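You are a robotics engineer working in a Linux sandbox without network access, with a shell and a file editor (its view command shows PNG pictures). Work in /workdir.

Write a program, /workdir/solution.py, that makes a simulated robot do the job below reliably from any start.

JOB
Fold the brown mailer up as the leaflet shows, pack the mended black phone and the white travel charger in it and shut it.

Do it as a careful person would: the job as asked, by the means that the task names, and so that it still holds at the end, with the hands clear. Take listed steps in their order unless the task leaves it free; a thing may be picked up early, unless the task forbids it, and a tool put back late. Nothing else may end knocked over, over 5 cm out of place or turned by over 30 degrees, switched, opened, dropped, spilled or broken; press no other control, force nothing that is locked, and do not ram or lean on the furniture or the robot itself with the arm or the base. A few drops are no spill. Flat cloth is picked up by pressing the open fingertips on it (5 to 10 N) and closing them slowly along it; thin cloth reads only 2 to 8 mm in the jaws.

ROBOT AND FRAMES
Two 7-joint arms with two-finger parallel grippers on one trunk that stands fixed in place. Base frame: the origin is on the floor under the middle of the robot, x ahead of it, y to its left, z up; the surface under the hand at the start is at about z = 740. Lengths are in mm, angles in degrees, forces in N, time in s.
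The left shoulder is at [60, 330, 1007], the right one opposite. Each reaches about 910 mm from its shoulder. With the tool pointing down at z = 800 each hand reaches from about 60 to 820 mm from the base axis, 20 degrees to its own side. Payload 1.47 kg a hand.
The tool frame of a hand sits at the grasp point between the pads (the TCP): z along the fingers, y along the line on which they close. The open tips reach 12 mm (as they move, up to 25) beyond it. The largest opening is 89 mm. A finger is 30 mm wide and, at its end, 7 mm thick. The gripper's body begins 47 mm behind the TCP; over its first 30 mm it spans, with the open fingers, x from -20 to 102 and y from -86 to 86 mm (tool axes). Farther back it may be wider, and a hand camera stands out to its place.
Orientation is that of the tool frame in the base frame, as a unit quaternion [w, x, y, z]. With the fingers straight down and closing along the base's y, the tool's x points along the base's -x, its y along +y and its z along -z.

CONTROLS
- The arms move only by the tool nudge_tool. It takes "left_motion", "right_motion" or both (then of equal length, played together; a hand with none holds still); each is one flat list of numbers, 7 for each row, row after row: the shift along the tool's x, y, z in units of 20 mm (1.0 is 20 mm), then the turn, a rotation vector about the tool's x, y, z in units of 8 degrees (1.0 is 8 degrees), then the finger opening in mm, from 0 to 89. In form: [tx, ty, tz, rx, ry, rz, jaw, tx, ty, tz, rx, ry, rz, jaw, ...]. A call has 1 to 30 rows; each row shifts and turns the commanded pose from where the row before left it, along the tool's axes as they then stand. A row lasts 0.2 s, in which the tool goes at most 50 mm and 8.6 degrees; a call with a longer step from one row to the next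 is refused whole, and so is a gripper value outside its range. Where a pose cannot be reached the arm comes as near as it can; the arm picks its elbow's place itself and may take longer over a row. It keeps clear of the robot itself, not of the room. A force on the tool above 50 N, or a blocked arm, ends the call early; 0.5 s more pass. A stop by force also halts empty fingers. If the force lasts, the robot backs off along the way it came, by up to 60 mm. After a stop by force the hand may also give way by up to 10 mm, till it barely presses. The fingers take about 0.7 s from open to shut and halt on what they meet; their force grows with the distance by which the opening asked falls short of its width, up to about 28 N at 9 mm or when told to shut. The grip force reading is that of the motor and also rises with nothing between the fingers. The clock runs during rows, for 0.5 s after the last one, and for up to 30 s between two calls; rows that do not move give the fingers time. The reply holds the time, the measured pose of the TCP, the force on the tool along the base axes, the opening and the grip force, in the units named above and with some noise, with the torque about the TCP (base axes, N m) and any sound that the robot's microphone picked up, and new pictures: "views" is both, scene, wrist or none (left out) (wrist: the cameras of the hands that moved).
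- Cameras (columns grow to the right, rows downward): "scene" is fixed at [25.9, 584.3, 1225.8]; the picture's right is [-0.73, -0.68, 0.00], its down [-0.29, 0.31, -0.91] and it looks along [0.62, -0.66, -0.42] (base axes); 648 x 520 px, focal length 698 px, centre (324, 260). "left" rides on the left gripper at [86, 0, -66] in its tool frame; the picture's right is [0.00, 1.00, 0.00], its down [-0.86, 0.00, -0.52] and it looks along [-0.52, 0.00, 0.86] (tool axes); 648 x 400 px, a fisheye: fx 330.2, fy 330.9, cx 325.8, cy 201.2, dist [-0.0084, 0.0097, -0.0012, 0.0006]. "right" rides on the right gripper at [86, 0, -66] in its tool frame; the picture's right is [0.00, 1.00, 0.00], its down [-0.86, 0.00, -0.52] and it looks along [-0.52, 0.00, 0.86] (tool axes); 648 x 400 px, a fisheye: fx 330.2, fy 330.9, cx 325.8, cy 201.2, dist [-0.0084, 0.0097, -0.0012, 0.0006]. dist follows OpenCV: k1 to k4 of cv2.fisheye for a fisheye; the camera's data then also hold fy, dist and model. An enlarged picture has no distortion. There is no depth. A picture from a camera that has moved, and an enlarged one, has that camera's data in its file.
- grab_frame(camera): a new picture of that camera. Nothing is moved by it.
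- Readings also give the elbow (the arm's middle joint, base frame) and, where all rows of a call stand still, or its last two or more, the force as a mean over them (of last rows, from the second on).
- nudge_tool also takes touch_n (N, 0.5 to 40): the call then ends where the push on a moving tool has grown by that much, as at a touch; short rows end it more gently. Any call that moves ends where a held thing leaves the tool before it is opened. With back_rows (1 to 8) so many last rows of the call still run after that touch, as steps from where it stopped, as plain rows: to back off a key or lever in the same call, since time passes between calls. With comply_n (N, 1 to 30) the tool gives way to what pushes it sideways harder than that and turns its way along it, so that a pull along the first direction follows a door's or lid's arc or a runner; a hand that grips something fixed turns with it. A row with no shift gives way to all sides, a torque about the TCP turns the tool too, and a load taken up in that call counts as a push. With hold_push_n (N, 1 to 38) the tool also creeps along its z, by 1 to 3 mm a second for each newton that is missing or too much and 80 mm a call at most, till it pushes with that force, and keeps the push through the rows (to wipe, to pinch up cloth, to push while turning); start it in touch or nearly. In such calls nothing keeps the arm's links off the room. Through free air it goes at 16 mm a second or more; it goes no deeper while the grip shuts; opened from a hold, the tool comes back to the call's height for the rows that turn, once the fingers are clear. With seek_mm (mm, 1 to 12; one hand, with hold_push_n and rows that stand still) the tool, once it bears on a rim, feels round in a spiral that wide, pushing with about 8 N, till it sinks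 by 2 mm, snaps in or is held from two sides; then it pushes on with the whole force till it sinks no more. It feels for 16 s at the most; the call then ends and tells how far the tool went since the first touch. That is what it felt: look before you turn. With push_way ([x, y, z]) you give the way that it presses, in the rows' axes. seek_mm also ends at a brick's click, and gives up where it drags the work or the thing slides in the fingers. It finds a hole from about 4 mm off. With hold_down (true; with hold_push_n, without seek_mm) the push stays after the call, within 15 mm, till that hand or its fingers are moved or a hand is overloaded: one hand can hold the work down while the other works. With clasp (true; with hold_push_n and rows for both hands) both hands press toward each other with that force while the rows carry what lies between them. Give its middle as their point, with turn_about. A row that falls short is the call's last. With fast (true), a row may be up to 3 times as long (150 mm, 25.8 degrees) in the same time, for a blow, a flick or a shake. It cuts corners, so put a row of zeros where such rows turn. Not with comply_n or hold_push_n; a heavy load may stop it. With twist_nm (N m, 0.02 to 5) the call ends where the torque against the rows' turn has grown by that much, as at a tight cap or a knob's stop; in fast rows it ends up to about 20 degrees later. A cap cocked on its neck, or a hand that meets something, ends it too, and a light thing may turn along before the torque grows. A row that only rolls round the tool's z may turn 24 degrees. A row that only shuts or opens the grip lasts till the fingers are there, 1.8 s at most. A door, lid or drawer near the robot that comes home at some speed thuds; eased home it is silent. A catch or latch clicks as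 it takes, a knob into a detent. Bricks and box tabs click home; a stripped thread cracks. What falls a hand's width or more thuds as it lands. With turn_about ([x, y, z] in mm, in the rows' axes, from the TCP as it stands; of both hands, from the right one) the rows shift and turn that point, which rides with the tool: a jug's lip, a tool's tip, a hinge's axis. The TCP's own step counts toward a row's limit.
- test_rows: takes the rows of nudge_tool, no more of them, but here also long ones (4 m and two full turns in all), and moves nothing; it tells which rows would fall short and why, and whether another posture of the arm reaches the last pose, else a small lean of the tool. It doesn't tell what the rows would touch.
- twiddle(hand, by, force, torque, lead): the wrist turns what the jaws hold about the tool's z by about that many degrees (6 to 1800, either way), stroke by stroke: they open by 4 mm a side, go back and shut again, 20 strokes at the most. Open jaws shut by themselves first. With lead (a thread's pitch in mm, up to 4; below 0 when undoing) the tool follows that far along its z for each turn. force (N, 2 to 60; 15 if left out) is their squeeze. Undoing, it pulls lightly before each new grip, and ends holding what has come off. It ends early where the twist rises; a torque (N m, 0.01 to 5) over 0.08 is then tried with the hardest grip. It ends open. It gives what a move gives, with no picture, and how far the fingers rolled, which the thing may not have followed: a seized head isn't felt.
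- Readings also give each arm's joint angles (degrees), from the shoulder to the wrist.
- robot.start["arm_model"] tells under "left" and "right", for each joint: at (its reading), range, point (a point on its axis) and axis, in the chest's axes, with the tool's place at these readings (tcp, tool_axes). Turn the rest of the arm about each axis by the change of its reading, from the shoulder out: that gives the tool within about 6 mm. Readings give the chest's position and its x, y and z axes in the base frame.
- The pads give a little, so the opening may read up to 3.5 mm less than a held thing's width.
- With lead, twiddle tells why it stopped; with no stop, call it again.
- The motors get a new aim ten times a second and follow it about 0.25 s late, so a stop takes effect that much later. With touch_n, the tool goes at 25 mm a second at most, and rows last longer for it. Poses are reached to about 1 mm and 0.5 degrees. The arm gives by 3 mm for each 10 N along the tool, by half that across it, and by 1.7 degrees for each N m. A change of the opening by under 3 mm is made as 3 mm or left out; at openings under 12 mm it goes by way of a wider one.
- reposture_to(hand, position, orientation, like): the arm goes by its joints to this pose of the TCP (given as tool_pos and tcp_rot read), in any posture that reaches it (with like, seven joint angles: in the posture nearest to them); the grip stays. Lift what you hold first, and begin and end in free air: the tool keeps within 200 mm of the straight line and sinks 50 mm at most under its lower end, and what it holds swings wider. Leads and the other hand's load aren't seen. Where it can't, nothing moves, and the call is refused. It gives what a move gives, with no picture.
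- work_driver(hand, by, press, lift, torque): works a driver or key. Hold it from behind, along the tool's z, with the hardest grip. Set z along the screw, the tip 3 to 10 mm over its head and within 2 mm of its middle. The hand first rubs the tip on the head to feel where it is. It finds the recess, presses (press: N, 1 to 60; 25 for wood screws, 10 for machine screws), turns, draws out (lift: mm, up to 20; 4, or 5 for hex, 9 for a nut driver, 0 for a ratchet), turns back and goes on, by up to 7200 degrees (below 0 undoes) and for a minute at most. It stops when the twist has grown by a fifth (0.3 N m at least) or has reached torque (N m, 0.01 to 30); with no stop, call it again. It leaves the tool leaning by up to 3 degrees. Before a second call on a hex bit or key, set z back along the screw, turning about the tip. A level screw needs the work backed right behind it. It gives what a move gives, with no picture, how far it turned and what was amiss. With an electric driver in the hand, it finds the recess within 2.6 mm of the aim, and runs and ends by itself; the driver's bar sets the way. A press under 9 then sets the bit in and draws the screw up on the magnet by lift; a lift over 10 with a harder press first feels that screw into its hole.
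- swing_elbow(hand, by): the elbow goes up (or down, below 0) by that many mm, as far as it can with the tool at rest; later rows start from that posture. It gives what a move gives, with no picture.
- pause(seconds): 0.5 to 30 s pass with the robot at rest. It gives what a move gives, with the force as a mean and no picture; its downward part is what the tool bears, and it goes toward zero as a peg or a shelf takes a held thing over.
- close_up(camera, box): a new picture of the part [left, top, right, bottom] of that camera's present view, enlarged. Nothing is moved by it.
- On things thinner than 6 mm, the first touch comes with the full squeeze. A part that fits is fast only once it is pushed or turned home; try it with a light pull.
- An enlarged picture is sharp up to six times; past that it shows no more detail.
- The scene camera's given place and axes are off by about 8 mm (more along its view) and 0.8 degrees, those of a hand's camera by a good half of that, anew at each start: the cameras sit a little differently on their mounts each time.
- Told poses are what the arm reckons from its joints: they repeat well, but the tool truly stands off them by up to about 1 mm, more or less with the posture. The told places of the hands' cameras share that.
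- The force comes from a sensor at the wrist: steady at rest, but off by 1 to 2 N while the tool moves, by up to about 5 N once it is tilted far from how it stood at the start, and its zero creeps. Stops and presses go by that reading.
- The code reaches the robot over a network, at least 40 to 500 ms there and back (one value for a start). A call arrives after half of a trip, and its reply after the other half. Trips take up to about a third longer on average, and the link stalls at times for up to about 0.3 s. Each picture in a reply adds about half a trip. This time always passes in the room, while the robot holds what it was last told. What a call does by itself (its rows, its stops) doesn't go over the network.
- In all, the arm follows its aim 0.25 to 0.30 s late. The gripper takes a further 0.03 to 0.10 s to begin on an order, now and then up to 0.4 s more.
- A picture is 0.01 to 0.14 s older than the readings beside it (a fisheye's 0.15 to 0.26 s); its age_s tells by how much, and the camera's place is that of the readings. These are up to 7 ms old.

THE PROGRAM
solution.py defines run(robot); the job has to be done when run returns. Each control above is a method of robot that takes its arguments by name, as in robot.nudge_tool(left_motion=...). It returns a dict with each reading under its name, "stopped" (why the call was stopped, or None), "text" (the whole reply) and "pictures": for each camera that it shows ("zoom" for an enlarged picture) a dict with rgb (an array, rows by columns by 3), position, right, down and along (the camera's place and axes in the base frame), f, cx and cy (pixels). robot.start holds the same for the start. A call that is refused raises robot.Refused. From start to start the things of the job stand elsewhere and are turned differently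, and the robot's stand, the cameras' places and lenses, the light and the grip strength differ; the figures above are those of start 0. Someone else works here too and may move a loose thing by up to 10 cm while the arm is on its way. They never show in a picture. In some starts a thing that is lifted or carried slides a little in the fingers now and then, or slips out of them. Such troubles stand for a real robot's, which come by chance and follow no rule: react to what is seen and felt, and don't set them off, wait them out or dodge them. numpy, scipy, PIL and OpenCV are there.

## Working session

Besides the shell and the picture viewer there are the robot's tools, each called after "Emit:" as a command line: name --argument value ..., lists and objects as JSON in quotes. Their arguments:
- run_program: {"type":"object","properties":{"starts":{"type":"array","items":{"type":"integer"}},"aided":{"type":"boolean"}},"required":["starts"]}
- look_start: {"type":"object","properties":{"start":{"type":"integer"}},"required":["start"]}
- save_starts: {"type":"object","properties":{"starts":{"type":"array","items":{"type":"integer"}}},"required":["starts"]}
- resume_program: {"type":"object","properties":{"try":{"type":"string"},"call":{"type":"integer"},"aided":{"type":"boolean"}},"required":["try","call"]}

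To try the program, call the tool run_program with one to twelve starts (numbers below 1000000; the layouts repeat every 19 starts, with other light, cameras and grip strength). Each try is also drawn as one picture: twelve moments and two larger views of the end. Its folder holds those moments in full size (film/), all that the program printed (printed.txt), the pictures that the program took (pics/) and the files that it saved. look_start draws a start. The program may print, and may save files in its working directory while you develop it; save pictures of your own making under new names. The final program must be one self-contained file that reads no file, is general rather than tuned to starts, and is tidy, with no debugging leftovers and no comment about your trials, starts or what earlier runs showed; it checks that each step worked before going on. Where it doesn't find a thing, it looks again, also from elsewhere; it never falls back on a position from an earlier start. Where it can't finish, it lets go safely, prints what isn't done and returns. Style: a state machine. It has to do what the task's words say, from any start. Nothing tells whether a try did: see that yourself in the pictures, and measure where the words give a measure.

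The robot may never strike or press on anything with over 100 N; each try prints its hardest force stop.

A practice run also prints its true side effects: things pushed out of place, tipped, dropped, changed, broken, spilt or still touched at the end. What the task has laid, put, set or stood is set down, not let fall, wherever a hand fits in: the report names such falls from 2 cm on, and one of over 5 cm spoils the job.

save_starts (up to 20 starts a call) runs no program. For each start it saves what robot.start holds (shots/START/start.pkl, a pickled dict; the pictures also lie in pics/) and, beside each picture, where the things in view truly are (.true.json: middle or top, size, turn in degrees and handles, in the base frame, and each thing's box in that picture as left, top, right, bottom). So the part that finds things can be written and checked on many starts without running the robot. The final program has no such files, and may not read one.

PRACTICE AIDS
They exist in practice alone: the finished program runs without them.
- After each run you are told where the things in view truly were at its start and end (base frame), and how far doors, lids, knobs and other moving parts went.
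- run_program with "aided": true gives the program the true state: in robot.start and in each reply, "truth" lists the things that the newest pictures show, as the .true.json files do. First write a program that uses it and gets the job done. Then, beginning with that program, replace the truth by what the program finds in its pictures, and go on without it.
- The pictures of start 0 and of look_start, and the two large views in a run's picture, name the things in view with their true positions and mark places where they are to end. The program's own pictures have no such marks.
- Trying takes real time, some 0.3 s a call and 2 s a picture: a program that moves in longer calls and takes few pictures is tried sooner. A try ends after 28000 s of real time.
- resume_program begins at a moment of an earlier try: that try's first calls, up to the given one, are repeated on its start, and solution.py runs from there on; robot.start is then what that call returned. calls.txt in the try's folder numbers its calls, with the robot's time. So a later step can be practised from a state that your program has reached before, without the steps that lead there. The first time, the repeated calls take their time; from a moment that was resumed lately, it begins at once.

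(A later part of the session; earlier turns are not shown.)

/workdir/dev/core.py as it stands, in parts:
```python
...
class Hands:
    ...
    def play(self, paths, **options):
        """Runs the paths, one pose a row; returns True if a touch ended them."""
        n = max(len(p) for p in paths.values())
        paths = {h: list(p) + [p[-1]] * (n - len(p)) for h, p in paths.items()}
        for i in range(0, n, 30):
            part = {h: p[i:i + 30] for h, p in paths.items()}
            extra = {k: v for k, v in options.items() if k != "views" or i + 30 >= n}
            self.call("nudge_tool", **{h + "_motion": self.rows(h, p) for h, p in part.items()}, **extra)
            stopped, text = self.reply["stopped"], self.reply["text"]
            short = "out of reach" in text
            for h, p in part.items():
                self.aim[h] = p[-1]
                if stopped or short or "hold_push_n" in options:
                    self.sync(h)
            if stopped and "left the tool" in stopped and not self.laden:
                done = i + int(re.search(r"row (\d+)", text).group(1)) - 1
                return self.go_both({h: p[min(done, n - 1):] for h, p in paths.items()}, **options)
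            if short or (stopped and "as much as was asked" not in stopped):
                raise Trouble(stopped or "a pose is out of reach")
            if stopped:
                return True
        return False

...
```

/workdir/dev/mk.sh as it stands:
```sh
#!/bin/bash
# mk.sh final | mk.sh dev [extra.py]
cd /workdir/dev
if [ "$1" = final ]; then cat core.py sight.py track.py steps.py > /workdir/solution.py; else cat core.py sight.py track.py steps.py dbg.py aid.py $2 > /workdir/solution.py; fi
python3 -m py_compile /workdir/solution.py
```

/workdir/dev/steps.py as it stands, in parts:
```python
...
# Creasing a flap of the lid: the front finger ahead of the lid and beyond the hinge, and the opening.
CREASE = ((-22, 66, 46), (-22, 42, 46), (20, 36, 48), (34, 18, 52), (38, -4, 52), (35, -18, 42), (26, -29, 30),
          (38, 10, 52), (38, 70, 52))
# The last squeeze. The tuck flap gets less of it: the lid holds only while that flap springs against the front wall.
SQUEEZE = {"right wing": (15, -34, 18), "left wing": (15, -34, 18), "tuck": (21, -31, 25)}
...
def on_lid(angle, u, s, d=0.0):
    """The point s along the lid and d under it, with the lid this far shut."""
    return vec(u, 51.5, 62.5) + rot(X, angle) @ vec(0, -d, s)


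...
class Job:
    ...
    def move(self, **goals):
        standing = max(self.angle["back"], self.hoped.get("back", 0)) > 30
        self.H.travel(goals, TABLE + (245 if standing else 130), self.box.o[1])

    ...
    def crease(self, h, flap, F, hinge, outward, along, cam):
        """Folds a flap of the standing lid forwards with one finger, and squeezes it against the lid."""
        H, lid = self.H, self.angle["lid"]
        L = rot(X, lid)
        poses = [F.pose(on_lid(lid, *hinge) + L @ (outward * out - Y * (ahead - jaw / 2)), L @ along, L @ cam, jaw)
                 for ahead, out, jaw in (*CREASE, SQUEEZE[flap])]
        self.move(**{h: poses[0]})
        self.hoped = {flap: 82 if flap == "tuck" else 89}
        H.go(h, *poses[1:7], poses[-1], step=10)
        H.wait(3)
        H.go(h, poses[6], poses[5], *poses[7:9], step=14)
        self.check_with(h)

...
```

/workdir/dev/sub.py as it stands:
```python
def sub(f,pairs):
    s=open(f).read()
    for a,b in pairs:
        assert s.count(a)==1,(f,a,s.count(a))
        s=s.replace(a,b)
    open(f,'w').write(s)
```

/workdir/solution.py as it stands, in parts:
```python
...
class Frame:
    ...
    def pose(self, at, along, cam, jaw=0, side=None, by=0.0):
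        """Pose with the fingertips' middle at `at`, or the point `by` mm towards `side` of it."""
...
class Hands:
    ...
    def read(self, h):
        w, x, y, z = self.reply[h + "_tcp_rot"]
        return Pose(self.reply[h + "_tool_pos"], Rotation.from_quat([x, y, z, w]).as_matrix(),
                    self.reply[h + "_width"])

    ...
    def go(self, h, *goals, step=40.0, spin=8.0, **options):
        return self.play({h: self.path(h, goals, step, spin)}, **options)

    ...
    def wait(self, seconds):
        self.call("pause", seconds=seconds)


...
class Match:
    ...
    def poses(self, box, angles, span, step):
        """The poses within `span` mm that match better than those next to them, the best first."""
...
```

View /workdir/runs/070_start88/film.png

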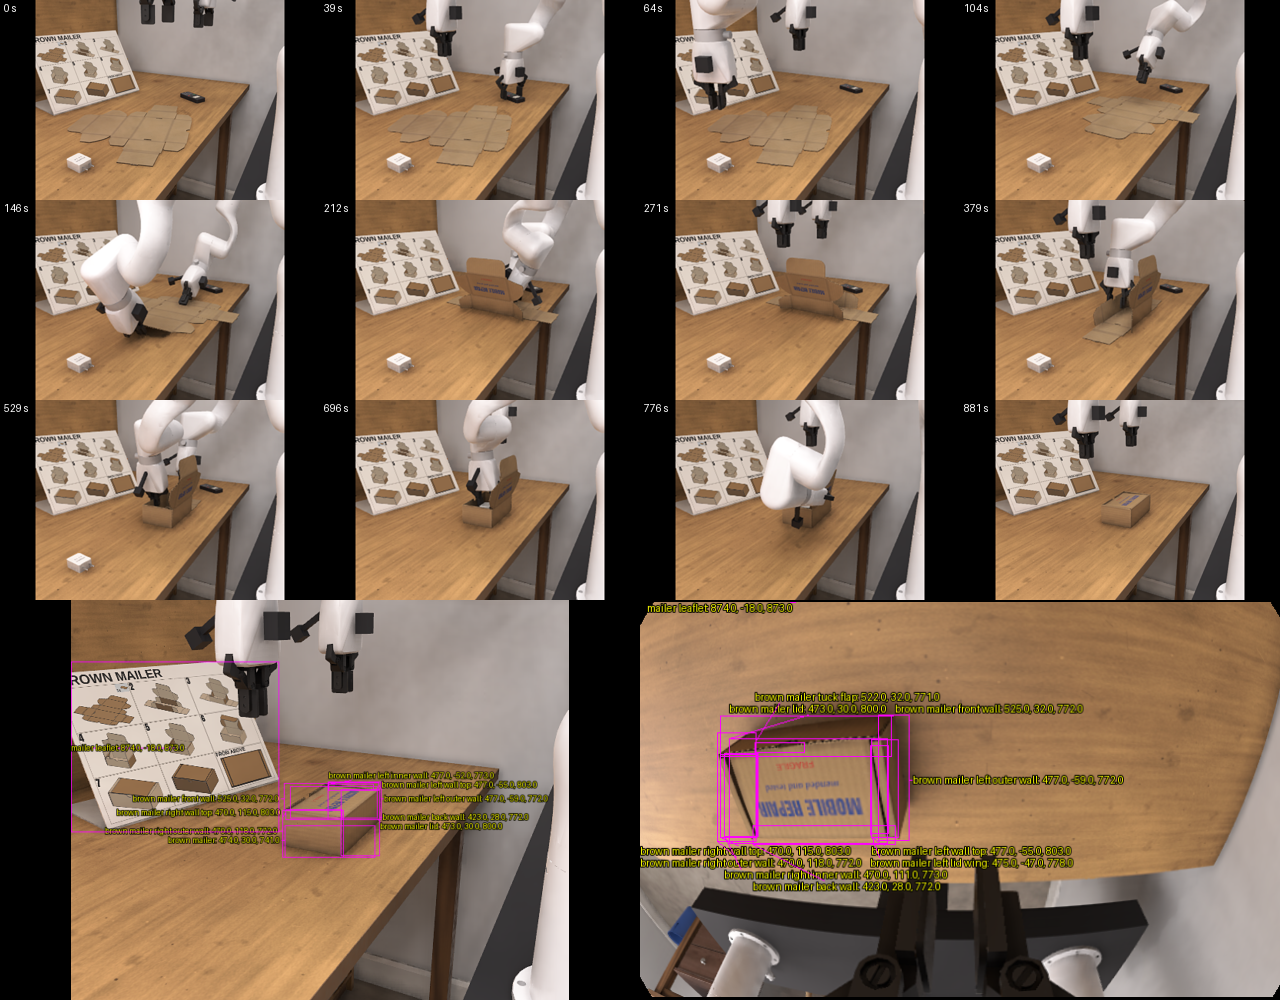

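```bash
cd /workdir/dev; cat sight.py track.py; sed -n 305,322p steps.py
```

```text
# Finding the blank and the things

def panels():
    """The blank's panels: parent, a point and the axis of the hinge, and the outline when flat."""
    def rect(u0, u1, v0, v1):
        return [(u0, v0), (u1, v0), (u1, v1), (u0, v1)]

    out = {"base": (None, (0, 0), X, rect(-88.3, 88.3, -51.5, 51.5)),
           "back": ("base", (0, 51.5), X, rect(-85, 85, 51.5, 112.5)),
           "front": ("base", (0, -51.5), -X, rect(-85, 85, -112.5, -51.5)),
           "lid": ("back", (0, 112.5), X, rect(-77, 77, 112.5, 212)),
           "tuck": ("lid", (0, 212), X, [(-73, 212), (73, 212), (73, 250), (57, 268), (-57, 268), (-73, 250)])}
    ear = [(85, 55), (129, 55), (132, 58.5), (132, 95), (107, 109.5), (85, 111)]
    wing = [(77, 115), (100, 123), (118, 140), (129.5, 158), (129.5, 188), (77, 206)]
    for h, s in SIGN.items():
        for name, parent, u, outline in (
                ("back ear", "back", 85, ear), ("front ear", "front", 85, np.multiply(ear, (1, -1))),
                ("wing", "lid", 77, wing), ("wall", "base", 88.3, rect(88.3, 149.5, -53, 53)),
                ("ridge", h + " wall", 149.5, rect(149.5, 156, -50, 50)),
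                ("lining", h + " ridge", 156, [(156, -50), (215, -46), (215, 46), (156, 50)])):
            out[f"{h} {name}"] = (parent, (s * u, 0), -s * Y, np.multiply(outline, (s, 1)))
    return {name: (parent, vec(*at, 1.5), axis, cv2.convexHull(np.float32(outline))[:, 0].astype(float))
            for name, (parent, at, axis, outline) in out.items()}


PANELS = panels()
# Length, width and height of the top face's body, and whether it is lighter or darker than the wood.
THINGS = {"phone": (110, 48, 16, -1), "charger": (50, 38, 22, 1)}
# What hides the view: sections of a finger from its pad and tip, and blocks of the gripper (x, half width, z).
FINGER = (((-5, 3), (9, 3), (15, -36), (-6, -40)), ((-6, -36), (15, -32), (34, -56), (-10, -58)))
GRIPPER = (((-28, 28), 58, (-44, -90)), ((-60, 42), 50, (-85, -135)), ((30, 108), 18, (-58, -125)),
           ((-45, 45), 45, (-135, -190)))


def within(outline, points):
    """How deep the points lie inside a convex outline; below 0 outside."""
    along = np.roll(outline, -1, 0) - outline
    inward = along[:, ::-1] * (-1, 1) / np.linalg.norm(along, axis=1, keepdims=True)
    return (points[..., :2] @ inward.T - (outline * inward).sum(1)).min(-1)


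def border(outline, pitch=5.0):
    """Points along a convex outline, and the outward direction at each."""
    points, normals = [], []
    for a, b in zip(outline, np.roll(outline, -1, 0)):
        n = int(np.linalg.norm(b - a) / pitch)
        points += [(*(a + (b - a) * (i + 0.5) / n), 0) for i in range(n)]
        normals += [unit((b[1] - a[1], a[0] - b[0], 0))] * n
    return np.array(points), np.array(normals)


def rim():
    """The flat blank's outline against the table."""
    points, normals = (np.vstack(a) for a in zip(*(border(panel[3]) for panel in PANELS.values())))
    bare = np.all([within(p[3], points + k * normals) < -0.5 for p in PANELS.values() for k in (4, 8)], 0)
    return points[bare], normals[bare]


class View:
    """A picture of a hand's camera. `grey` is about 0 on the wood, 0.2 on card and 0.6 on uncoloured things."""

    def __init__(self, picture, hand, pose, other=None):
        self.data, self.hand, self.R = picture, hand, pose.R
        self.rgb = picture["rgb"].astype(np.float32) + 4
        soft = cv2.GaussianBlur(self.rgb, (0, 0), 0.7)
        self.light = np.log(soft.mean(-1))
        self.grey = np.log(soft[..., 2] / soft[..., 0])
        warm = self.grey < np.percentile(self.grey, 15) + 0.25
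        self.grey -= np.percentile(self.grey[warm], 40)
        self.light -= np.median(self.light[warm])
        hidden = np.zeros(self.grey.shape, np.uint8)
        for P in filter(None, (pose, other)):
            y, z = P.jaw / 2, tip_reach(P.jaw)
            parts = [[(x, side * (y + a), z + b) for x in (-18, 18) for a, b in section]
                     for side in (1, -1) for section in FINGER]
            if P is other:
                parts += [[(x, y, z) for x in xs for y in (-w, w) for z in zs] for xs, w, zs in GRIPPER]
            for corners in parts:
                points = P.p + np.array(corners) @ P.R.T
                if ((points - picture["position"]) @ picture["along"]).min() > 5:
                    pixels = np.int32(np.clip(self.project(points, np.zeros(6)), -5000, 5000))
                    cv2.fillConvexPoly(hidden, cv2.convexHull(pixels), 1)
        self.hidden = hidden > 0
        self.grey[self.hidden] = self.light[self.hidden] = np.nan

    def place(self, mount):
        """The camera's position and axes, put right by the mount's shift and turn."""
        axes = np.array([self.data[k] for k in ("right", "down", "along")])
        return self.data["position"] + self.R @ mount[:3], axes @ turn(self.R @ np.radians(mount[3:])).T

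    def project(self, points, mount):
        position, axes = self.place(mount)
        x, y, z = np.moveaxis((points - position) @ axes.T, -1, 0)
        c = self.data
        if "dist" in c:
            r = np.hypot(x, y) + 1e-9
            a = np.arctan2(r, z)
            k = a * np.polyval([*c["dist"][::-1], 1], a * a) / r
        else:
            k = 1 / np.maximum(z, 1e-3)
        return np.stack([c["cx"] + c["f"] * k * x, c["cy"] + c.get("fy", c["f"]) * k * y], -1)


def sample(image, uv):
    """The image's values at these pixels; NaN outside it."""
    return ndimage.map_coordinates(image, [uv[..., 1], uv[..., 0]], order=1, cval=np.nan)


class Plan:
    """A grid over the table, seen from above."""

    def __init__(self, low, high, cell):
        self.low, self.cell = np.array(low, float), cell
        self.xy = np.stack(np.meshgrid(*(np.arange(a, b, cell) for a, b in zip(low, high)), indexing="ij"), -1)
        self.shape = self.xy.shape[:2]

    def at(self, z):
        return np.dstack([self.xy, np.full(self.shape, z)])

    def index(self, points):
        return np.round((np.asarray(points)[..., :2] - self.low) / self.cell).astype(np.int32)

    def distance(self, mask):
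        """How far each cell is from the mask."""
        return ndimage.distance_transform_edt(~mask) * self.cell


class Sight:
    """Finds things in views; learns how the cameras sit from the flat blank."""

    def __init__(self):
        self.mount = {h: np.zeros(6) for h in HANDS}

    def pixels(self, view, points):
        return view.project(points, self.mount[view.hand])

    def search_flat(self, views):
        """The pose at which the flat blank's outline best matches steps from wood to card."""
        plan = Plan((150, -600), (950, 600), 4)
        slope, seen = np.zeros((2, *plan.shape)), np.zeros(plan.shape)
        for view in views:
            grey = sample(view.grey, self.pixels(view, plan.at(TABLE + 2)))
            good = ndimage.binary_erosion(grey < 0.4, iterations=2)
            grey = np.where(grey < 0.4, grey, 0.1)
            for i, order in enumerate(((1, 0), (0, 1))):
                slope[i] += good * np.clip(ndimage.gaussian_filter(grey, 1.2, order) / 0.05, -1, 1)
            seen += good
        slope = np.float32(ndimage.gaussian_filter(slope / np.sqrt(np.maximum(seen, 1)), (0, 0.8, 0.8)))
        points, normals = rim()
        stencil, best = Plan((-280, -280), (280 + plan.cell, 280 + plan.cell), plan.cell), (-1.0, None)
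        for yaw in range(0, 360, 3):
            kernel = np.zeros((2, *stencil.shape), np.float32)
            for i in range(2):
                np.add.at(kernel[i], tuple(stencil.index(points @ rot(Z, yaw).T).T), -(normals @ rot(Z, yaw).T)[:, i])
            score = sum(cv2.filter2D(s, -1, k, borderType=cv2.BORDER_CONSTANT) for s, k in zip(slope, kernel))
            top = np.unravel_index(score.argmax(), score.shape)
            if score[top] / len(points) > best[0]:
                best = score[top] / len(points), Frame((*plan.xy[top], TABLE), yaw)
        return best[1]

    def flat_edges(self, view, box, reach):
        """Where the steps from card to wood are: model points, their pixels, and the direction across per mm."""
        points, normals = rim()
        facing = (box.local(view.place(self.mount[view.hand])[0]) - points) * normals
        points = points + np.where(facing.sum(1) > 0, 1.5, 3.0)[:, None] * Z
        offsets = np.arange(-reach - 4, reach + 4.1, 0.5)
        strip = (points[:, None, None] + normals[:, None, None] * offsets[:, None, None]
                 + np.cross(Z, normals)[:, None, None] * np.arange(-2, 3)[:, None])
        uv = self.pixels(view, box.world(strip))
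        profile = sample(view.grey, uv).mean(2)
        good = profile.max(1) < 0.45
        fall = -ndimage.gaussian_filter1d(profile, 2.5, order=1)[:, 7:-7]
        i = np.clip(np.nan_to_num(fall).argmax(1), 1, fall.shape[1] - 2)
        rows = np.arange(len(i))
        a, b, c = (fall[rows, i + k] for k in (-1, 0, 1))
        good &= (b > 0.008) & (b >= a) & (b >= c)
        across, along = (uv[rows, i + 8, 2] - uv[rows, i + 6, 2]), uv[rows, i + 7, 3] - uv[rows, i + 7, 1]
        found = uv[rows, i + 7, 2] + across * (0.25 * (a - c) / np.minimum(a - 2 * b + c, -1e-9))[:, None]
        normal = along[:, ::-1] * (1, -1)
        normal /= np.linalg.norm(normal, axis=1, keepdims=True)
        return points[good], found[good], normal[good]

    def calibrate(self, views, box):
        """Refines the blank's pose and the cameras' mounts; returns the pose and how many points agree."""
        def unpack(x):
            return Frame((x[0], x[1], TABLE), x[2]), dict(zip(HANDS, x[3:].reshape(2, 6)))

        def misfit(x):
            frame, mounts = unpack(x)
            out = [((view.project(frame.world(points), mounts[view.hand]) - found) * normal).sum(1)
                   for view, (points, found, normal) in zip(views, edges)]
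            return np.concatenate(out + [x[3:] / np.tile((6, 6, 6, 0.6, 0.6, 0.6), 2)])

        x = np.r_[box.o[:2], box.yaw, np.zeros(12)]
        for reach in (12, 8, 4, 3):
            box, self.mount = unpack(x)
            edges = [self.flat_edges(view, box, reach) for view in views]
            x = least_squares(misfit, x, loss="cauchy", f_scale=reach / 4, x_scale="jac").x
        box, self.mount = unpack(x)
        return box, int((np.abs(misfit(x)) < 1.5).sum())

    def bare(self, views, plan):
        """The cells that most views show as wood or flat card."""
        votes = np.zeros(plan.shape)
        for view in views:
            uv = self.pixels(view, plan.at(TABLE))
            grey = sample(view.grey, uv)
            votes += np.where((abs(grey) < 0.32) & (sample(view.light, uv) > -0.8), 1.1, -1.0 * np.isfinite(grey))
        labels, _ = ndimage.label(ndimage.binary_opening(votes > 0, iterations=2))
        return labels == np.bincount(labels[labels > 0], minlength=2)[1:].argmax() + 1

    def thing(self, views, name, plan, allowed=True, floor=0.0, least=0.5):
        """Finds the phone or the charger by its top face; returns a frame with u along it, and its width."""
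        length, width, height, shade = THINGS[name]
        stencil = Plan((-72, -72), (72 + plan.cell, 72 + plan.cell), plan.cell).at(0)
        best = (least, None)
        for across, top, penalty in ((width, height, 0), (height, width, 0.1)):
            uvs = [self.pixels(view, plan.at(TABLE + floor + top)) for view in views]
            grey = np.fmin.reduce([sample(view.grey, uv) for view, uv in zip(views, uvs)])
            light = np.fmax.reduce([sample(view.light, uv) for view, uv in zip(views, uvs)])
            plain = np.float32(np.clip((np.nan_to_num(grey, nan=0.3) - 0.18) / 0.3, 0, 1))
            own = plain * np.float32(np.where(np.nan_to_num(light) * shade > 0, 1, 0.6 if shade < 0 else 0))
            around = own if floor > 10 else plain

            def match(yaw):
                u, v, _ = np.moveaxis(np.abs(stencil @ rot(Z, yaw)), -1, 0)
                out = np.maximum(u - length / 2, v - across / 2)
                inner = np.float32(np.clip(0.5 - out / plan.cell, 0, 1))
                ring = (1 - inner) * (out < 12)
                score = cv2.filter2D(own, -1, inner / inner.sum()) - cv2.filter2D(around, -1, ring / ring.sum())
                cell = np.unravel_index((score * allowed).argmax(), score.shape)
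                return (score * allowed)[cell] - penalty, (Frame((*plan.xy[cell], TABLE + floor), yaw), across)

            rough = max(map(match, range(0, 180, 12)), key=lambda m: m[0])[1][0].yaw
            best = max([best, *map(match, np.arange(rough - 7.5, rough + 8, 1.5))], key=lambda m: m[0])
        return best[1]


# Following the mailer as it is folded

def placed(angles):
    """The turn and shift that take each panel from the flat blank to its place."""
    folds = turn(np.radians([axis * angles[name] for name, (_, _, axis, _) in PANELS.items()]))
    out = {}
    for fold, (name, (parent, at, _, _)) in zip(folds, PANELS.items()):
        R, t = out.get(parent, (np.eye(3), np.zeros(3)))
        out[name] = R @ fold, t + R @ (at - fold @ at)
    return out


def panel_edges(name):
    """Points on the edges of both faces of a panel, their directions, and the hinge that each lies on."""
    points, normals = border(PANELS[name][3])
    hinge = np.full(len(points), -1)
    for i, (other, (parent, _, _, outline)) in enumerate(PANELS.items()):
        if name == parent or other == PANELS[name][0]:
            hinge[within(outline, points + normals) > 0] = max(i, list(PANELS).index(name))
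    return np.vstack([points, points + 3 * Z]), np.tile(np.cross(Z, normals), (2, 1)), np.tile(hinge, 2)


EDGES = {name: panel_edges(name) for name in PANELS}


def edges_in_sight(angles, eye):
    """Points on the edges that the folded mailer shows to an eye, and their directions."""
    places = placed(angles)
    sharp = np.abs([angles[name] for name in PANELS] + [90]) > 40
    points, ways = [], []
    for name, (R, t) in places.items():
        p, way, hinge = EDGES[name]
        points.append(p[sharp[hinge]] @ R.T + t)
        ways.append(way[sharp[hinge]] @ R.T)
    points, ways = np.vstack(points), np.vstack(ways)
    for name, (R, t) in places.items():
        a, b = (points - t) @ R, (eye - t) @ R
        k = (1.5 - a[:, 2]) / (b[2] - a[:, 2])
        seen = (k < 0.002) | (k > 1) | (within(PANELS[name][3], a + k[:, None] * (b - a)) < 0.05)
        points, ways = points[seen], ways[seen]
    return points, ways


def edge_maps(view):
    """For twelve directions, how much each pixel looks like an edge that runs that way."""
    x, y = np.meshgrid(*[np.arange(-7, 8)] * 2)
    red, _, blue = np.moveaxis(np.log(view.rgb + 10), -1, 0)
    channels, maps = (np.log(view.rgb.mean(-1) + 10), 2 * (blue - red)), []
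    for a in range(0, 180, 15):
        along, across = x * cosd(a) + y * sind(a), y * cosd(a) - x * sind(a)
        kernel = across * np.exp(-0.5 * ((along / 2.5) ** 2 + (across / 0.8) ** 2))
        step = np.hypot(*(cv2.filter2D(c, -1, 2 * kernel / np.abs(kernel).sum()) for c in channels))
        step = step ** 2 / (step ** 2 + 0.1 * step + 0.04 ** 2)
        maps.append(np.where(view.hidden, 0, step - cv2.GaussianBlur(step, (0, 0), 4) - 0.08))
    return np.float32(maps)


class Match:
    """Fits the mailer's pose and the angles of its flaps to the edges in some views."""

    def __init__(self, sight, views):
        self.sight, self.views = sight, views
        self.maps = [edge_maps(view) for view in views]

    def edges(self, box, angles):
        """For each view the edges' points, their directions in the picture, and weights that count no place twice."""
        out = []
        for view in self.views:
            points, ways = edges_in_sight(angles, box.local(view.place(self.sight.mount[view.hand])[0]))
            a, b = self.sight.pixels(view, box.world([points, points + ways]))
            way = np.arctan2(*(b - a).T[::-1])
            marks = np.c_[a, 3 * np.cos(2 * way), 3 * np.sin(2 * way)]
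            i, j = cKDTree(marks).query_pairs(7, output_type="ndarray").T
            near = np.exp(-((marks[i] - marks[j]) ** 2).sum(1) / 12)
            out.append((points, np.degrees(way), 1 / (1 + np.bincount(np.r_[i, j], np.r_[near, near], len(a)))))
        return out

    def scores(self, maps, edges, box, turns=(0,), steps=(0,)):
        """How well the edges agree with the maps, for each of these turns and shifts of the mailer."""
        shifts, out = np.stack(np.meshgrid(steps, steps, [0], indexing="ij"), -1), []
        for turned in turns:
            total = 0
            for view, layers, (points, way, weight) in zip(self.views, maps, edges):
                uv = self.sight.pixels(view, Frame(box.o, box.yaw + turned).world(points) + shifts)
                layer = np.broadcast_to(np.round((way - turned) / 15) % 12, uv.shape[:-1])
                total = total + ndimage.map_coordinates(layers, [layer, uv[..., 1], uv[..., 0]], order=1) @ weight
            out.append(total)
        return np.array(out)

    def poses(self, box, angles, span, step):
        """The poses within `span` mm that match better than those next to them, the best first."""
        maps = self.maps if step < 3 else [ndimage.gaussian_filter(np.maximum(m, 0), (0, 2.5, 2.5)) for m in self.maps]
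        steps = np.arange(-span, span + step / 2, step)
        turns = 0.6 * steps[np.abs(steps) < 70]
        edges = self.edges(box, angles)
        if span > 5:
            edges = [[a[e[0][:, 2] < 70][::2] for a in e] for e in edges]
        scores = self.scores(maps, edges, box, turns, steps)
        peaks = sorted(zip(*np.nonzero(scores == ndimage.maximum_filter(scores, 5))), key=lambda peak: -scores[peak])
        return [Frame(box.o + (steps[i], steps[j], 0), box.yaw + turns[k]) for k, i, j in peaks]

    def score(self, box, angles):
        """How well the edges agree; a shut lid is allowed for, as it hides many that could agree by chance."""
        return self.scores(self.maps, self.edges(box, angles), box).item() + 8 * (angles["lid"] > 85)

    def fold(self, box, angles, name, options):
        """Turns a flap to the best of these angles; it stays as it is where the views do not tell."""
        low, high = -42 if name.endswith(("ear", "wing", "lid")) else 0, 92 if name == "lid" else 120
        trials = [angles] + [{**angles, name: a} for a in options if low <= a <= high]
        return max(trials, key=lambda trial: self.score(box, trial) - 0.015 * abs(trial[name] - angles[name]))

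    def refine(self, box, angles, doubtful):
        """The best fit near this one; the doubtful flaps are tried at every angle."""
        loose = [f"{h} {flap}" for h in HANDS if angles[h + " wall"] < 45 for flap in ("back ear", "front ear")]
        loose += ["back", "front"] * (len(loose) == 4)
        hidden = [f"{h} {flap}" for h in HANDS if angles[h + " wall"] > 70 for flap in ("ridge", "lining")]
        doubtful = [name for name in doubtful if name not in hidden]
        box = self.poses(box, angles, 12, 1.5)[0]
        for step in (2.4, 2.4, 0.8):
            box = self.poses(box, angles, 1.5 * step, step / 2)[0]
            for name in PANELS:
                if name in (*doubtful, *loose, "lid", "tuck"):
                    angles = self.fold(box, angles, name, angles[name] + step * vec(-3, -2, -1, 1, 2, 3))
            for name in doubtful:
                angles = self.fold(box, angles, name, range(-42, 121, 3))
            loose, doubtful = loose + doubtful, []
        return box, angles

    def fit(self, box, beliefs, doubtful, wide):
        """The best fit from any of the believed sets of angles: pose, angles, and agreement per edge point in sight."""
        starts = [(box, angles) for angles in beliefs]
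        if wide:
            starts = [(self.poses(pose, angles, 6, 1.5)[0], angles) for angles in beliefs
                      for pose in self.poses(box, angles, 126, 6)[:8]]
            starts = sorted(starts, key=lambda start: -self.score(*start))[:2]
        fits = [self.refine(*start, doubtful) for start in starts]
        box, angles = max(fits, key=lambda fit: self.score(*fit) + 0.7 * (fit is fits[0]))
        seen = sum((sample(np.float32(~view.hidden), self.sight.pixels(view, box.world(points))) > 0.5) @ weight
                   for view, (points, _, weight) in zip(self.views, self.edges(box, angles)))
        return box, angles, self.score(box, angles) / max(seen, 80)
        def rect(u, v0, v1):
            return [(-u, v0), (u, v0), (u, v1), (-u, v1)]

        flat, last = self.swing_frame(0), self.box_frame()
        shapes = [(last, rect(290, -125, 125))]
        if self.angle["front"] < 30:
            shapes.append((flat, rect(60, -235, 380)))
        if self.angle["back"] < 30:
            frames = [self.box, *between(self.box, self.drag_frame(), 20), *self.swing_path()]
            blank = rect(218, -53, 53), rect(132, -113, 113), rect(150, 105, 220), rect(75, 200, 268)
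            shapes += [(F, r) for F in frames for r in blank]
        shapes += [(F, r) for F in between(flat, last, 20) for r in (rect(218, -53, 53), rect(132, -75, 75))]
        area = np.zeros(self.plan.shape, np.uint8)
        for F, corners in shapes:
            cv2.fillConvexPoly(area, self.plan.index(F.world(np.c_[corners, np.zeros(4)]))[:, ::-1].copy(), 1)
        return area > 0

    def hand_for(self, point):
```

```bash
cd /workdir; ls; ls runs/002*/pics runs/001*/pics 2>/dev/null | head -30; find . -iname "*zoom*.png" | head; find /tmp -maxdepth 1 -iname "*leaf*"
```

```text
__pycache__
dev
pics
runs
shots
solution.py
start0
tmp
runs/002_start0/pics:
000_left.json
000_left.png
000_right.json
000_right.png
000_scene.json
000_scene.png
001_zoom.json
001_zoom.png
002_zoom.json
002_zoom.png
003_zoom.json
003_zoom.png
004_zoom.json
004_zoom.png
005_zoom.json
005_zoom.png
006_zoom.json
006_zoom.png
./runs/038_start6/pics/405_zoom.png
./runs/038_start6/pics/449_zoom.png
./runs/038_start6/pics/433_zoom.png
./runs/038_start6/pics/403_zoom.png
./runs/038_start6/pics/384_zoom.png
./runs/038_start6/pics/395_zoom.png
./runs/038_start6/pics/412_zoom.png
./runs/038_start6/pics/431_zoom.png
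./runs/038_start6/pics/447_zoom.png
./runs/038_start6/pics/363_zoom.png
```

View /workdir/runs/002_start0/pics/001_zoom.png

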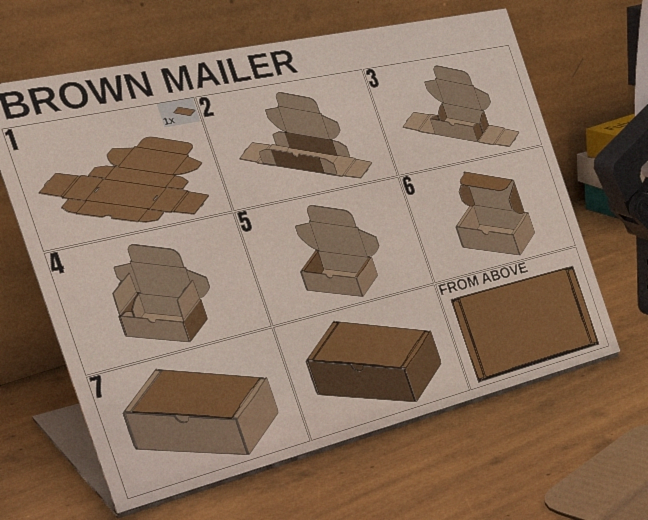

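```bash
cd /workdir/dev; python3 - <<'E'
from sub import sub
sub('steps.py',[
('''CREASE = ((-22, 66, 46), (-22, 42, 46), (20, 36, 48), (34, 18, 52), (38, -4, 52), (35, -18, 42), (26, -29, 30),
          (38, 10, 52), (38, 70, 52))
''','''CREASE = ((-22, 66, 46), (-22, 42, 46), (20, 36, 48), (34, 18, 52), (38, -4, 52), (35, -18, 42), (26, -29, 30))
RELEASE = ((26, -29, 30), (35, -18, 42), (38, 10, 52), (38, 70, 52))
'''),
('''        poses = [F.pose(on_lid(lid, *hinge) + L @ (outward * out - Y * (ahead - jaw / 2)), L @ along, L @ cam, jaw)
                 for ahead, out, jaw in (*CREASE, SQUEEZE[flap])]
        self.move(**{h: poses[0]})
        self.hoped = {flap: 82 if flap == "tuck" else 89}
        H.go(h, *poses[1:7], poses[-1], step=10)
        H.wait(3)
        H.go(h, poses[6], poses[5], *poses[7:9], step=14)
''','''
        def at(ahead, out, jaw):
            return F.pose(on_lid(lid, *hinge) + L @ (outward * out - Y * (ahead - jaw / 2)), L @ along, L @ cam, jaw)

        self.move(**{h: at(*CREASE[0])})
        self.hoped = {flap: 82 if flap == "tuck" else 89}
        H.go(h, *[at(*row) for row in (*CREASE[1:], SQUEEZE[flap])], step=10)
        H.wait(3)
        H.go(h, *[at(*row) for row in RELEASE], step=14)
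''')])
E
./mk.sh final; cd /workdir; awk 'length>120' solution.py | wc -l; wc -l solution.py; grep -n "print(\|open(\|truth\|pickle\|sleep" solution.py; python3 - <<'E'
import ast,re
src=open('/workdir/solution.py').read(); t=ast.parse(src)
names=[n.name for n in ast.walk(t) if isinstance(n,(ast.FunctionDef,ast.ClassDef))]
for n in t.body:
    if isinstance(n,ast.Assign):
        names+=[x.id for x in ast.walk(n.targets[0]) if isinstance(x,ast.Name)]
    if isinstance(n,(ast.Import,ast.ImportFrom)): names+=[(a.asname or a.name) for a in n.names]
print('used once only:',[n for n in names if len(re.findall(r'\b'+n+r'\b',src))<2])
for f in ast.walk(t):
    if isinstance(f,ast.FunctionDef):
        st={x.id for x in ast.walk(f) if isinstance(x,ast.Name) and isinstance(x.ctx,ast.Store)}|{a.arg for a in f.args.args}
        ld={x.id for x in ast.walk(f) if isinstance(x,ast.Name) and isinstance(x.ctx,ast.Load)}
        if st-ld-{'_','self'}: print(f.name, st-ld-{'_','self'})
E
grep -n "#" solution.py; grep -n 'views' solution.py | sed -n 1,3p
```

```text
0
1396 solution.py
1387:            print(f"{state}: {trouble}")
1390:        print("The mailer is folded, packed and shut.")
1395:        print(f"letting go: {trouble}")
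1396:    print(f"Not done: {job.next_state().replace('_', ' ')}, and the steps after it.")
used once only: ['run']
29:# Geometry and motion
325:# Finding the blank and the things
351:# Length, width and height of the top face's body, and whether it is lighter or darker than the wood.
353:# What hides the view: sections of a finger from its pad and tip, and blocks of the gripper (x, half width, z).
563:# Following the mailer as it is folded
705:# The job
707:FOUND, SURE = 0.042, 0.06  # how well the edges agree if the mailer is found, and if no wider search is needed
708:LID = -12.0  # the lid's angle while its flaps are creased
709:FLOORS = {"phone": 3, "charger": 19}  # the height on which each thing lies in the mailer
710:# Creasing a side wall's ridge: where the shut fingers are across the mailer, and their height.
712:# Rolling its lining in: the same for the inner finger, then the lean and the opening.
715:# Creasing a flap of the lid: the front finger ahead of the lid and beyond the hinge, and the opening.
718:# The last squeeze. The tuck flap gets less of it: the lid holds only while that flap springs against the front wall.
720:# Shutting: the lid's angle, how far the hand lags behind it, how deep the rear finger is down the lid, the opening.
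724:# The same for setting the fingers astride the lid, and how far the rear one stays off it.
794:    # Looking and getting about
823:        # A hand that holds the mailer tells its place better than the cameras do.
967:    # The flat blank
1143:    # Back and front walls
1212:    # Ears and side walls
1285:    # Packing
1317:    # The lid
1359:            # A lid that is already half shut gives too little, and the mailer would slide away backwards.
1384:            # Work that seems to need doing twice is first looked at with both hands free.
218:            extra = {k: v for k, v in options.items() if k != "views" or i + 30 >= n}
453:    """Finds things in views; learns how the cameras sit from the flat blank."""
461:    def search_flat(self, views):
```

```bash
cd /workdir/dev; grep -n 'views=' core.py steps.py; python3 - <<'E'
from sub import sub
sub('core.py',[
('''            extra = {k: v for k, v in options.items() if k != "views" or i + 30 >= n}
''',''),
('''for h, p in part.items()}, **extra)''','''for h, p in part.items()}, **options)''')])
E
./mk.sh final; mkdir -p old/071; cp core.py sight.py track.py steps.py ../solution.py old/071/; md5sum ../solution.py
```

```text
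2a1b222e9d3905a53801898cafdaf583  ../solution.py
```

Emit:
run_program --starts '[100,101,102,103,104,105,106,107,108,109,110,111]'

```text
start 100: the program ran to its end; ended at 758 s after 381 calls; force stops 0; side effects: none; picture: runs/071_start100/film.png
truly, at the start (base frame, mm): brown mailer middle [556.0, -27.0, 741.0], turned -67.0 degrees; mended black phone middle [556.0, -278.0, 748.0], turned -129.0 degrees; brown mailer inside top [560.0, -26.0, 743.0], turned -67.0 degrees; white travel charger middle [595.0, 367.0, 751.0], turned 70.0 degrees; brown mailer left inner wall middle [485.0, 144.0, 741.0], turned to -0.0 degrees (shut 90.0, open 0.0); brown mailer left wall top middle [498.0, 114.0, 741.0], turned to -0.0 degrees (shut 90.0, open 0.0); brown mailer left outer wall middle [511.0, 82.0, 741.0], turned to -0.0 degrees (shut 90.0, open 0.0); brown mailer left front ear middle [441.0, 41.0, 741.0], turned to -0.0 degrees (shut 90.0, open 0.0); brown mailer right front ear middle [524.0, -158.0, 741.0], turned to -0.0 degrees (shut 90.0, open 0.0); brown mailer left back ear middle [589.0, 103.0, 741.0], turned to 0.0 degrees (shut 90.0, open 0.0); brown mailer front wall middle [481.0, -59.0, 741.0], turned to 0.0 degrees (shut 90.0, open 0.0); brown mailer right outer wall middle [602.0, -137.0, 741.0], turned to -0.0 degrees (shut 90.0, open 0.0); brown mailer right wall top middle [615.0, -168.0, 741.0], turned to -0.0 degrees (shut 90.0, open 0.0); brown mailer left lid wing middle [668.0, 127.0, 741.0], turned to 0.0 degrees (shut 90.0, open 0.0); brown mailer right inner wall middle [628.0, -199.0, 741.0], turned to -0.0 degrees (shut 90.0, open 0.0); brown mailer back wall middle [632.0, 4.0, 741.0], turned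 to -0.0 degrees (shut 90.0, open 0.0)
truly, at the end (base frame, mm): brown mailer left wall top middle [482.0, -54.0, 803.0], turned to 90.3 degrees (shut 90.0, open 0.0); brown mailer right wall top middle [477.0, 117.0, 803.0], turned to 88.6 degrees (shut 90.0, open 0.0); brown mailer left lid wing middle [480.0, -46.0, 778.0], turned to 89.4 degrees (shut 90.0, open 0.0); brown mailer right lid wing middle [476.0, 108.0, 778.0], turned to 90.0 degrees (shut 90.0, open 0.0); brown mailer left outer wall middle [482.0, -57.0, 772.0], turned to 89.5 degrees (shut 90.0, open 0.0); brown mailer right outer wall middle [477.0, 120.0, 772.0], turned to 89.5 degrees (shut 90.0, open 0.0); brown mailer left inner wall middle [482.0, -50.0, 773.0], turned to 89.0 degrees (shut 90.0, open 0.0); brown mailer right inner wall middle [477.0, 113.0, 773.0], turned to 90.7 degrees (shut 90.0, open 0.0); brown mailer lid middle [479.0, 31.0, 800.0], turned to 91.4 degrees (shut 90.0, open 0.0); brown mailer front wall middle [531.0, 33.0, 772.0], turned to 89.2 degrees (shut 90.0, open 0.0); brown mailer tuck flap middle [528.0, 33.0, 771.0], turned to 88.2 degrees (shut 90.0, open 0.0); brown mailer back wall middle [429.0, 30.0, 772.0], turned to 91.2 degrees (shut 90.0, open 0.0); mailer leaflet middle [916.0, -6.0, 873.0], turned -94.0 degrees
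truly, parts that move: brown mailer left inner wall turns from 90 (shut) to 0 (open) degrees: -0 at the start, -0 to 108.9 on the way, 89 at the end; brown mailer left wall top turns from 90 (shut) to 0 (open) degrees: -0 at the start, -0 to 98.7 on the way, 90.3 at the end; brown mailer left outer wall turns from 90 (shut) to 0 (open) degrees: -0 at the start, -0 to 89.9 on the way, 89.5 at the end; brown mailer left front ear turns from 90 (shut) to 0 (open) degrees: -0 at the start, -9.6 to 154.4 on the way, 89.4 at the end; brown mailer right front ear turns from 90 (shut) to 0 (open) degrees: -0 at the start, -9.6 to 155.5 on the way, 89.4 at the end; brown mailer left back ear turns from 90 (shut) to 0 (open) degrees: 0 at the start, -51.9 to 150.3 on the way, 89.5 at the end; brown mailer front wall turns from 90 (shut) to 0 (open) degrees: 0 at the start, 0 to 138.9 on the way, 89.2 at the end; brown mailer right outer wall turns from 90 (shut) to 0 (open) degrees: -0 at the start, -0 to 90.4 on the way, 89.5 at the end
The mailer is folded, packed and shut.

start 101: the program ran to its end; ended at 870 s after 391 calls; force stops 0; side effects: none; picture: runs/071_start101/film.png
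truly, at the start (base frame, mm): brown mailer middle [570.0, 65.0, 741.0], turned 177.0 degrees; mended black phone middle [557.0, -279.0, 748.0], turned 142.0 degrees; brown mailer inside top [570.0, 61.0, 743.0], turned 177.0 degrees; white travel charger middle [548.0, 339.0, 751.0], turned 50.0 degrees; brown mailer right lid wing middle [462.0, -92.0, 741.0], turned to 0.0 degrees (shut 90.0, open 0.0); brown mailer right front ear middle [467.0, 152.0, 741.0], turned to -0.0 degrees (shut 90.0, open 0.0); brown mailer tuck flap middle [557.0, -174.0, 741.0], turned to -0.0 degrees (shut 90.0, open 0.0); brown mailer lid middle [561.0, -97.0, 741.0], turned to -0.0 degrees (shut 90.0, open 0.0); brown mailer right back ear middle [458.0, -9.0, 741.0], turned to 0.0 degrees (shut 90.0, open 0.0); brown mailer right inner wall middle [384.0, 76.0, 741.0], turned to -0.0 degrees (shut 90.0, open 0.0); brown mailer right wall top middle [417.0, 74.0, 741.0], turned to -0.0 degrees (shut 90.0, open 0.0); brown mailer right outer wall middle [451.0, 72.0, 741.0], turned to -0.0 degrees (shut 90.0, open 0.0); brown mailer back wall middle [565.0, -17.0, 741.0], turned to -0.0 degrees (shut 90.0, open 0.0); brown mailer front wall middle [575.0, 147.0, 741.0], turned to 0.0 degrees (shut 90.0, open 0.0); brown mailer left lid wing middle [660.0, -103.0, 741.0], turned to 0.0 degrees (shut 90.0, open 0.0); brown mailer left back ear middle [673.0, -21.0, 741.0], turned to 0.0 degrees (shut 90.0, open 0.0)
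truly, at the end (base frame, mm): brown mailer left wall top middle [475.0, -55.0, 802.0], turned to 91.0 degrees (shut 90.0, open 0.0); brown mailer right wall top middle [469.0, 115.0, 803.0], turned to 88.4 degrees (shut 90.0, open 0.0); brown mailer left lid wing middle [473.0, -46.0, 778.0], turned to 92.2 degrees (shut 90.0, open 0.0); brown mailer right lid wing middle [468.0, 107.0, 778.0], turned to 89.9 degrees (shut 90.0, open 0.0); brown mailer left outer wall middle [475.0, -59.0, 772.0], turned to 89.5 degrees (shut 90.0, open 0.0); brown mailer left inner wall middle [474.0, -52.0, 773.0], turned to 88.3 degrees (shut 90.0, open 0.0); brown mailer right outer wall middle [469.0, 118.0, 772.0], turned to 89.5 degrees (shut 90.0, open 0.0); brown mailer right inner wall middle [469.0, 111.0, 773.0], turned to 90.9 degrees (shut 90.0, open 0.0); brown mailer lid middle [472.0, 30.0, 800.0], turned to 91.4 degrees (shut 90.0, open 0.0); brown mailer front wall middle [524.0, 31.0, 772.0], turned to 89.2 degrees (shut 90.0, open 0.0); brown mailer tuck flap middle [521.0, 31.0, 771.0], turned to 88.2 degrees (shut 90.0, open 0.0); brown mailer back wall middle [421.0, 28.0, 772.0], turned to 91.2 degrees (shut 90.0, open 0.0); mailer leaflet middle [923.0, 0.0, 873.0], turned -90.0 degrees
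truly, parts that move: brown mailer right lid wing turns from 90 (shut) to 0 (open) degrees: 0 at the start, -0.6 to 156.7 on the way, 89.9 at the end; brown mailer right front ear turns from 90 (shut) to 0 (open) degrees: -0 at the start, -8.5 to 155.8 on the way, 89.4 at the end; brown mailer tuck flap turns from 90 (shut) to 0 (open) degrees: -0 at the start, -0 to 144.2 on the way, 88.2 at the end; brown mailer lid turns from 90 (shut) to 0 (open) degrees: -0 at the start, -29.1 to 91.4 on the way, 91.4 at the end; brown mailer right back ear turns from 90 (shut) to 0 (open) degrees: 0 at the start, -61.4 to 149.8 on the way, 89.5 at the end; brown mailer right inner wall turns from 90 (shut) to 0 (open) degrees: -0 at the start, -0 to 108.7 on the way, 90.9 at the end; brown mailer right wall top turns from 90 (shut) to 0 (open) degrees: -0 at the start, -0.9 to 98.6 on the way, 88.4 at the end; brown mailer right outer wall turns from 90 (shut) to 0 (open) degrees: -0 at the start, -0 to 90.4 on the way, 89.5 at the end
The mailer is folded, packed and shut.

start 102: the program ran to its end; ended at 856 s after 387 calls; force stops 0; side effects: none; picture: runs/071_start102/film.png
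truly, at the start (base frame, mm): brown mailer middle [373.0, -146.0, 741.0], turned -100.0 degrees; mended black phone middle [484.0, -373.0, 748.0], turned 116.0 degrees; brown mailer inside top [376.0, -147.0, 743.0], turned -100.0 degrees; white travel charger middle [534.0, 273.0, 751.0], turned -101.0 degrees; brown mailer left inner wall middle [406.0, 37.0, 741.0], turned to -0.0 degrees (shut 90.0, open 0.0); brown mailer left wall top middle [400.0, 4.0, 741.0], turned to -0.0 degrees (shut 90.0, open 0.0); brown mailer left outer wall middle [394.0, -29.0, 741.0], turned to -0.0 degrees (shut 90.0, open 0.0); brown mailer left back ear middle [471.0, -55.0, 741.0], turned to 0.0 degrees (shut 90.0, open 0.0); brown mailer right back ear middle [433.0, -266.0, 741.0], turned to 0.0 degrees (shut 90.0, open 0.0); brown mailer left front ear middle [312.0, -26.0, 741.0], turned to -0.0 degrees (shut 90.0, open 0.0); brown mailer right outer wall middle [351.0, -263.0, 741.0], turned to -0.0 degrees (shut 90.0, open 0.0); brown mailer right lid wing middle [515.0, -273.0, 741.0], turned to 0.0 degrees (shut 90.0, open 0.0); brown mailer right wall top middle [345.0, -296.0, 741.0], turned to -0.0 degrees (shut 90.0, open 0.0); brown mailer left lid wing middle [550.0, -77.0, 741.0], turned to 0.0 degrees (shut 90.0, open 0.0); brown mailer right inner wall middle [340.0, -329.0, 741.0], turned to -0.0 degrees (shut 90.0, open 0.0); brown mailer back wall middle [453.0, -161.0, 741.0], turned to -0.0 degrees (shut 90.0, open 0.0)
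truly, at the end (base frame, mm): brown mailer middle [463.0, 32.0, 741.0], turned 92.0 degrees; brown mailer left wall top middle [465.0, -53.0, 802.0], turned to 91.5 degrees (shut 90.0, open 0.0); brown mailer right wall top middle [460.0, 117.0, 803.0], turned to 87.6 degrees (shut 90.0, open 0.0); brown mailer left lid wing middle [464.0, -44.0, 778.0], turned to 92.2 degrees (shut 90.0, open 0.0); brown mailer left outer wall middle [465.0, -56.0, 772.0], turned to 89.5 degrees (shut 90.0, open 0.0); brown mailer right lid wing middle [459.0, 109.0, 778.0], turned to 89.8 degrees (shut 90.0, open 0.0); brown mailer left inner wall middle [465.0, -49.0, 773.0], turned to 87.8 degrees (shut 90.0, open 0.0); brown mailer right outer wall middle [460.0, 121.0, 772.0], turned to 89.5 degrees (shut 90.0, open 0.0); brown mailer right inner wall middle [461.0, 114.0, 773.0], turned to 91.7 degrees (shut 90.0, open 0.0); brown mailer lid middle [463.0, 32.0, 800.0], turned to 91.3 degrees (shut 90.0, open 0.0); brown mailer front wall middle [515.0, 34.0, 772.0], turned to 89.2 degrees (shut 90.0, open 0.0); brown mailer tuck flap middle [512.0, 34.0, 771.0], turned to 88.3 degrees (shut 90.0, open 0.0); brown mailer back wall middle [412.0, 31.0, 772.0], turned to 91.2 degrees (shut 90.0, open 0.0); mailer leaflet middle [844.0, -70.0, 873.0], turned -102.0 degrees
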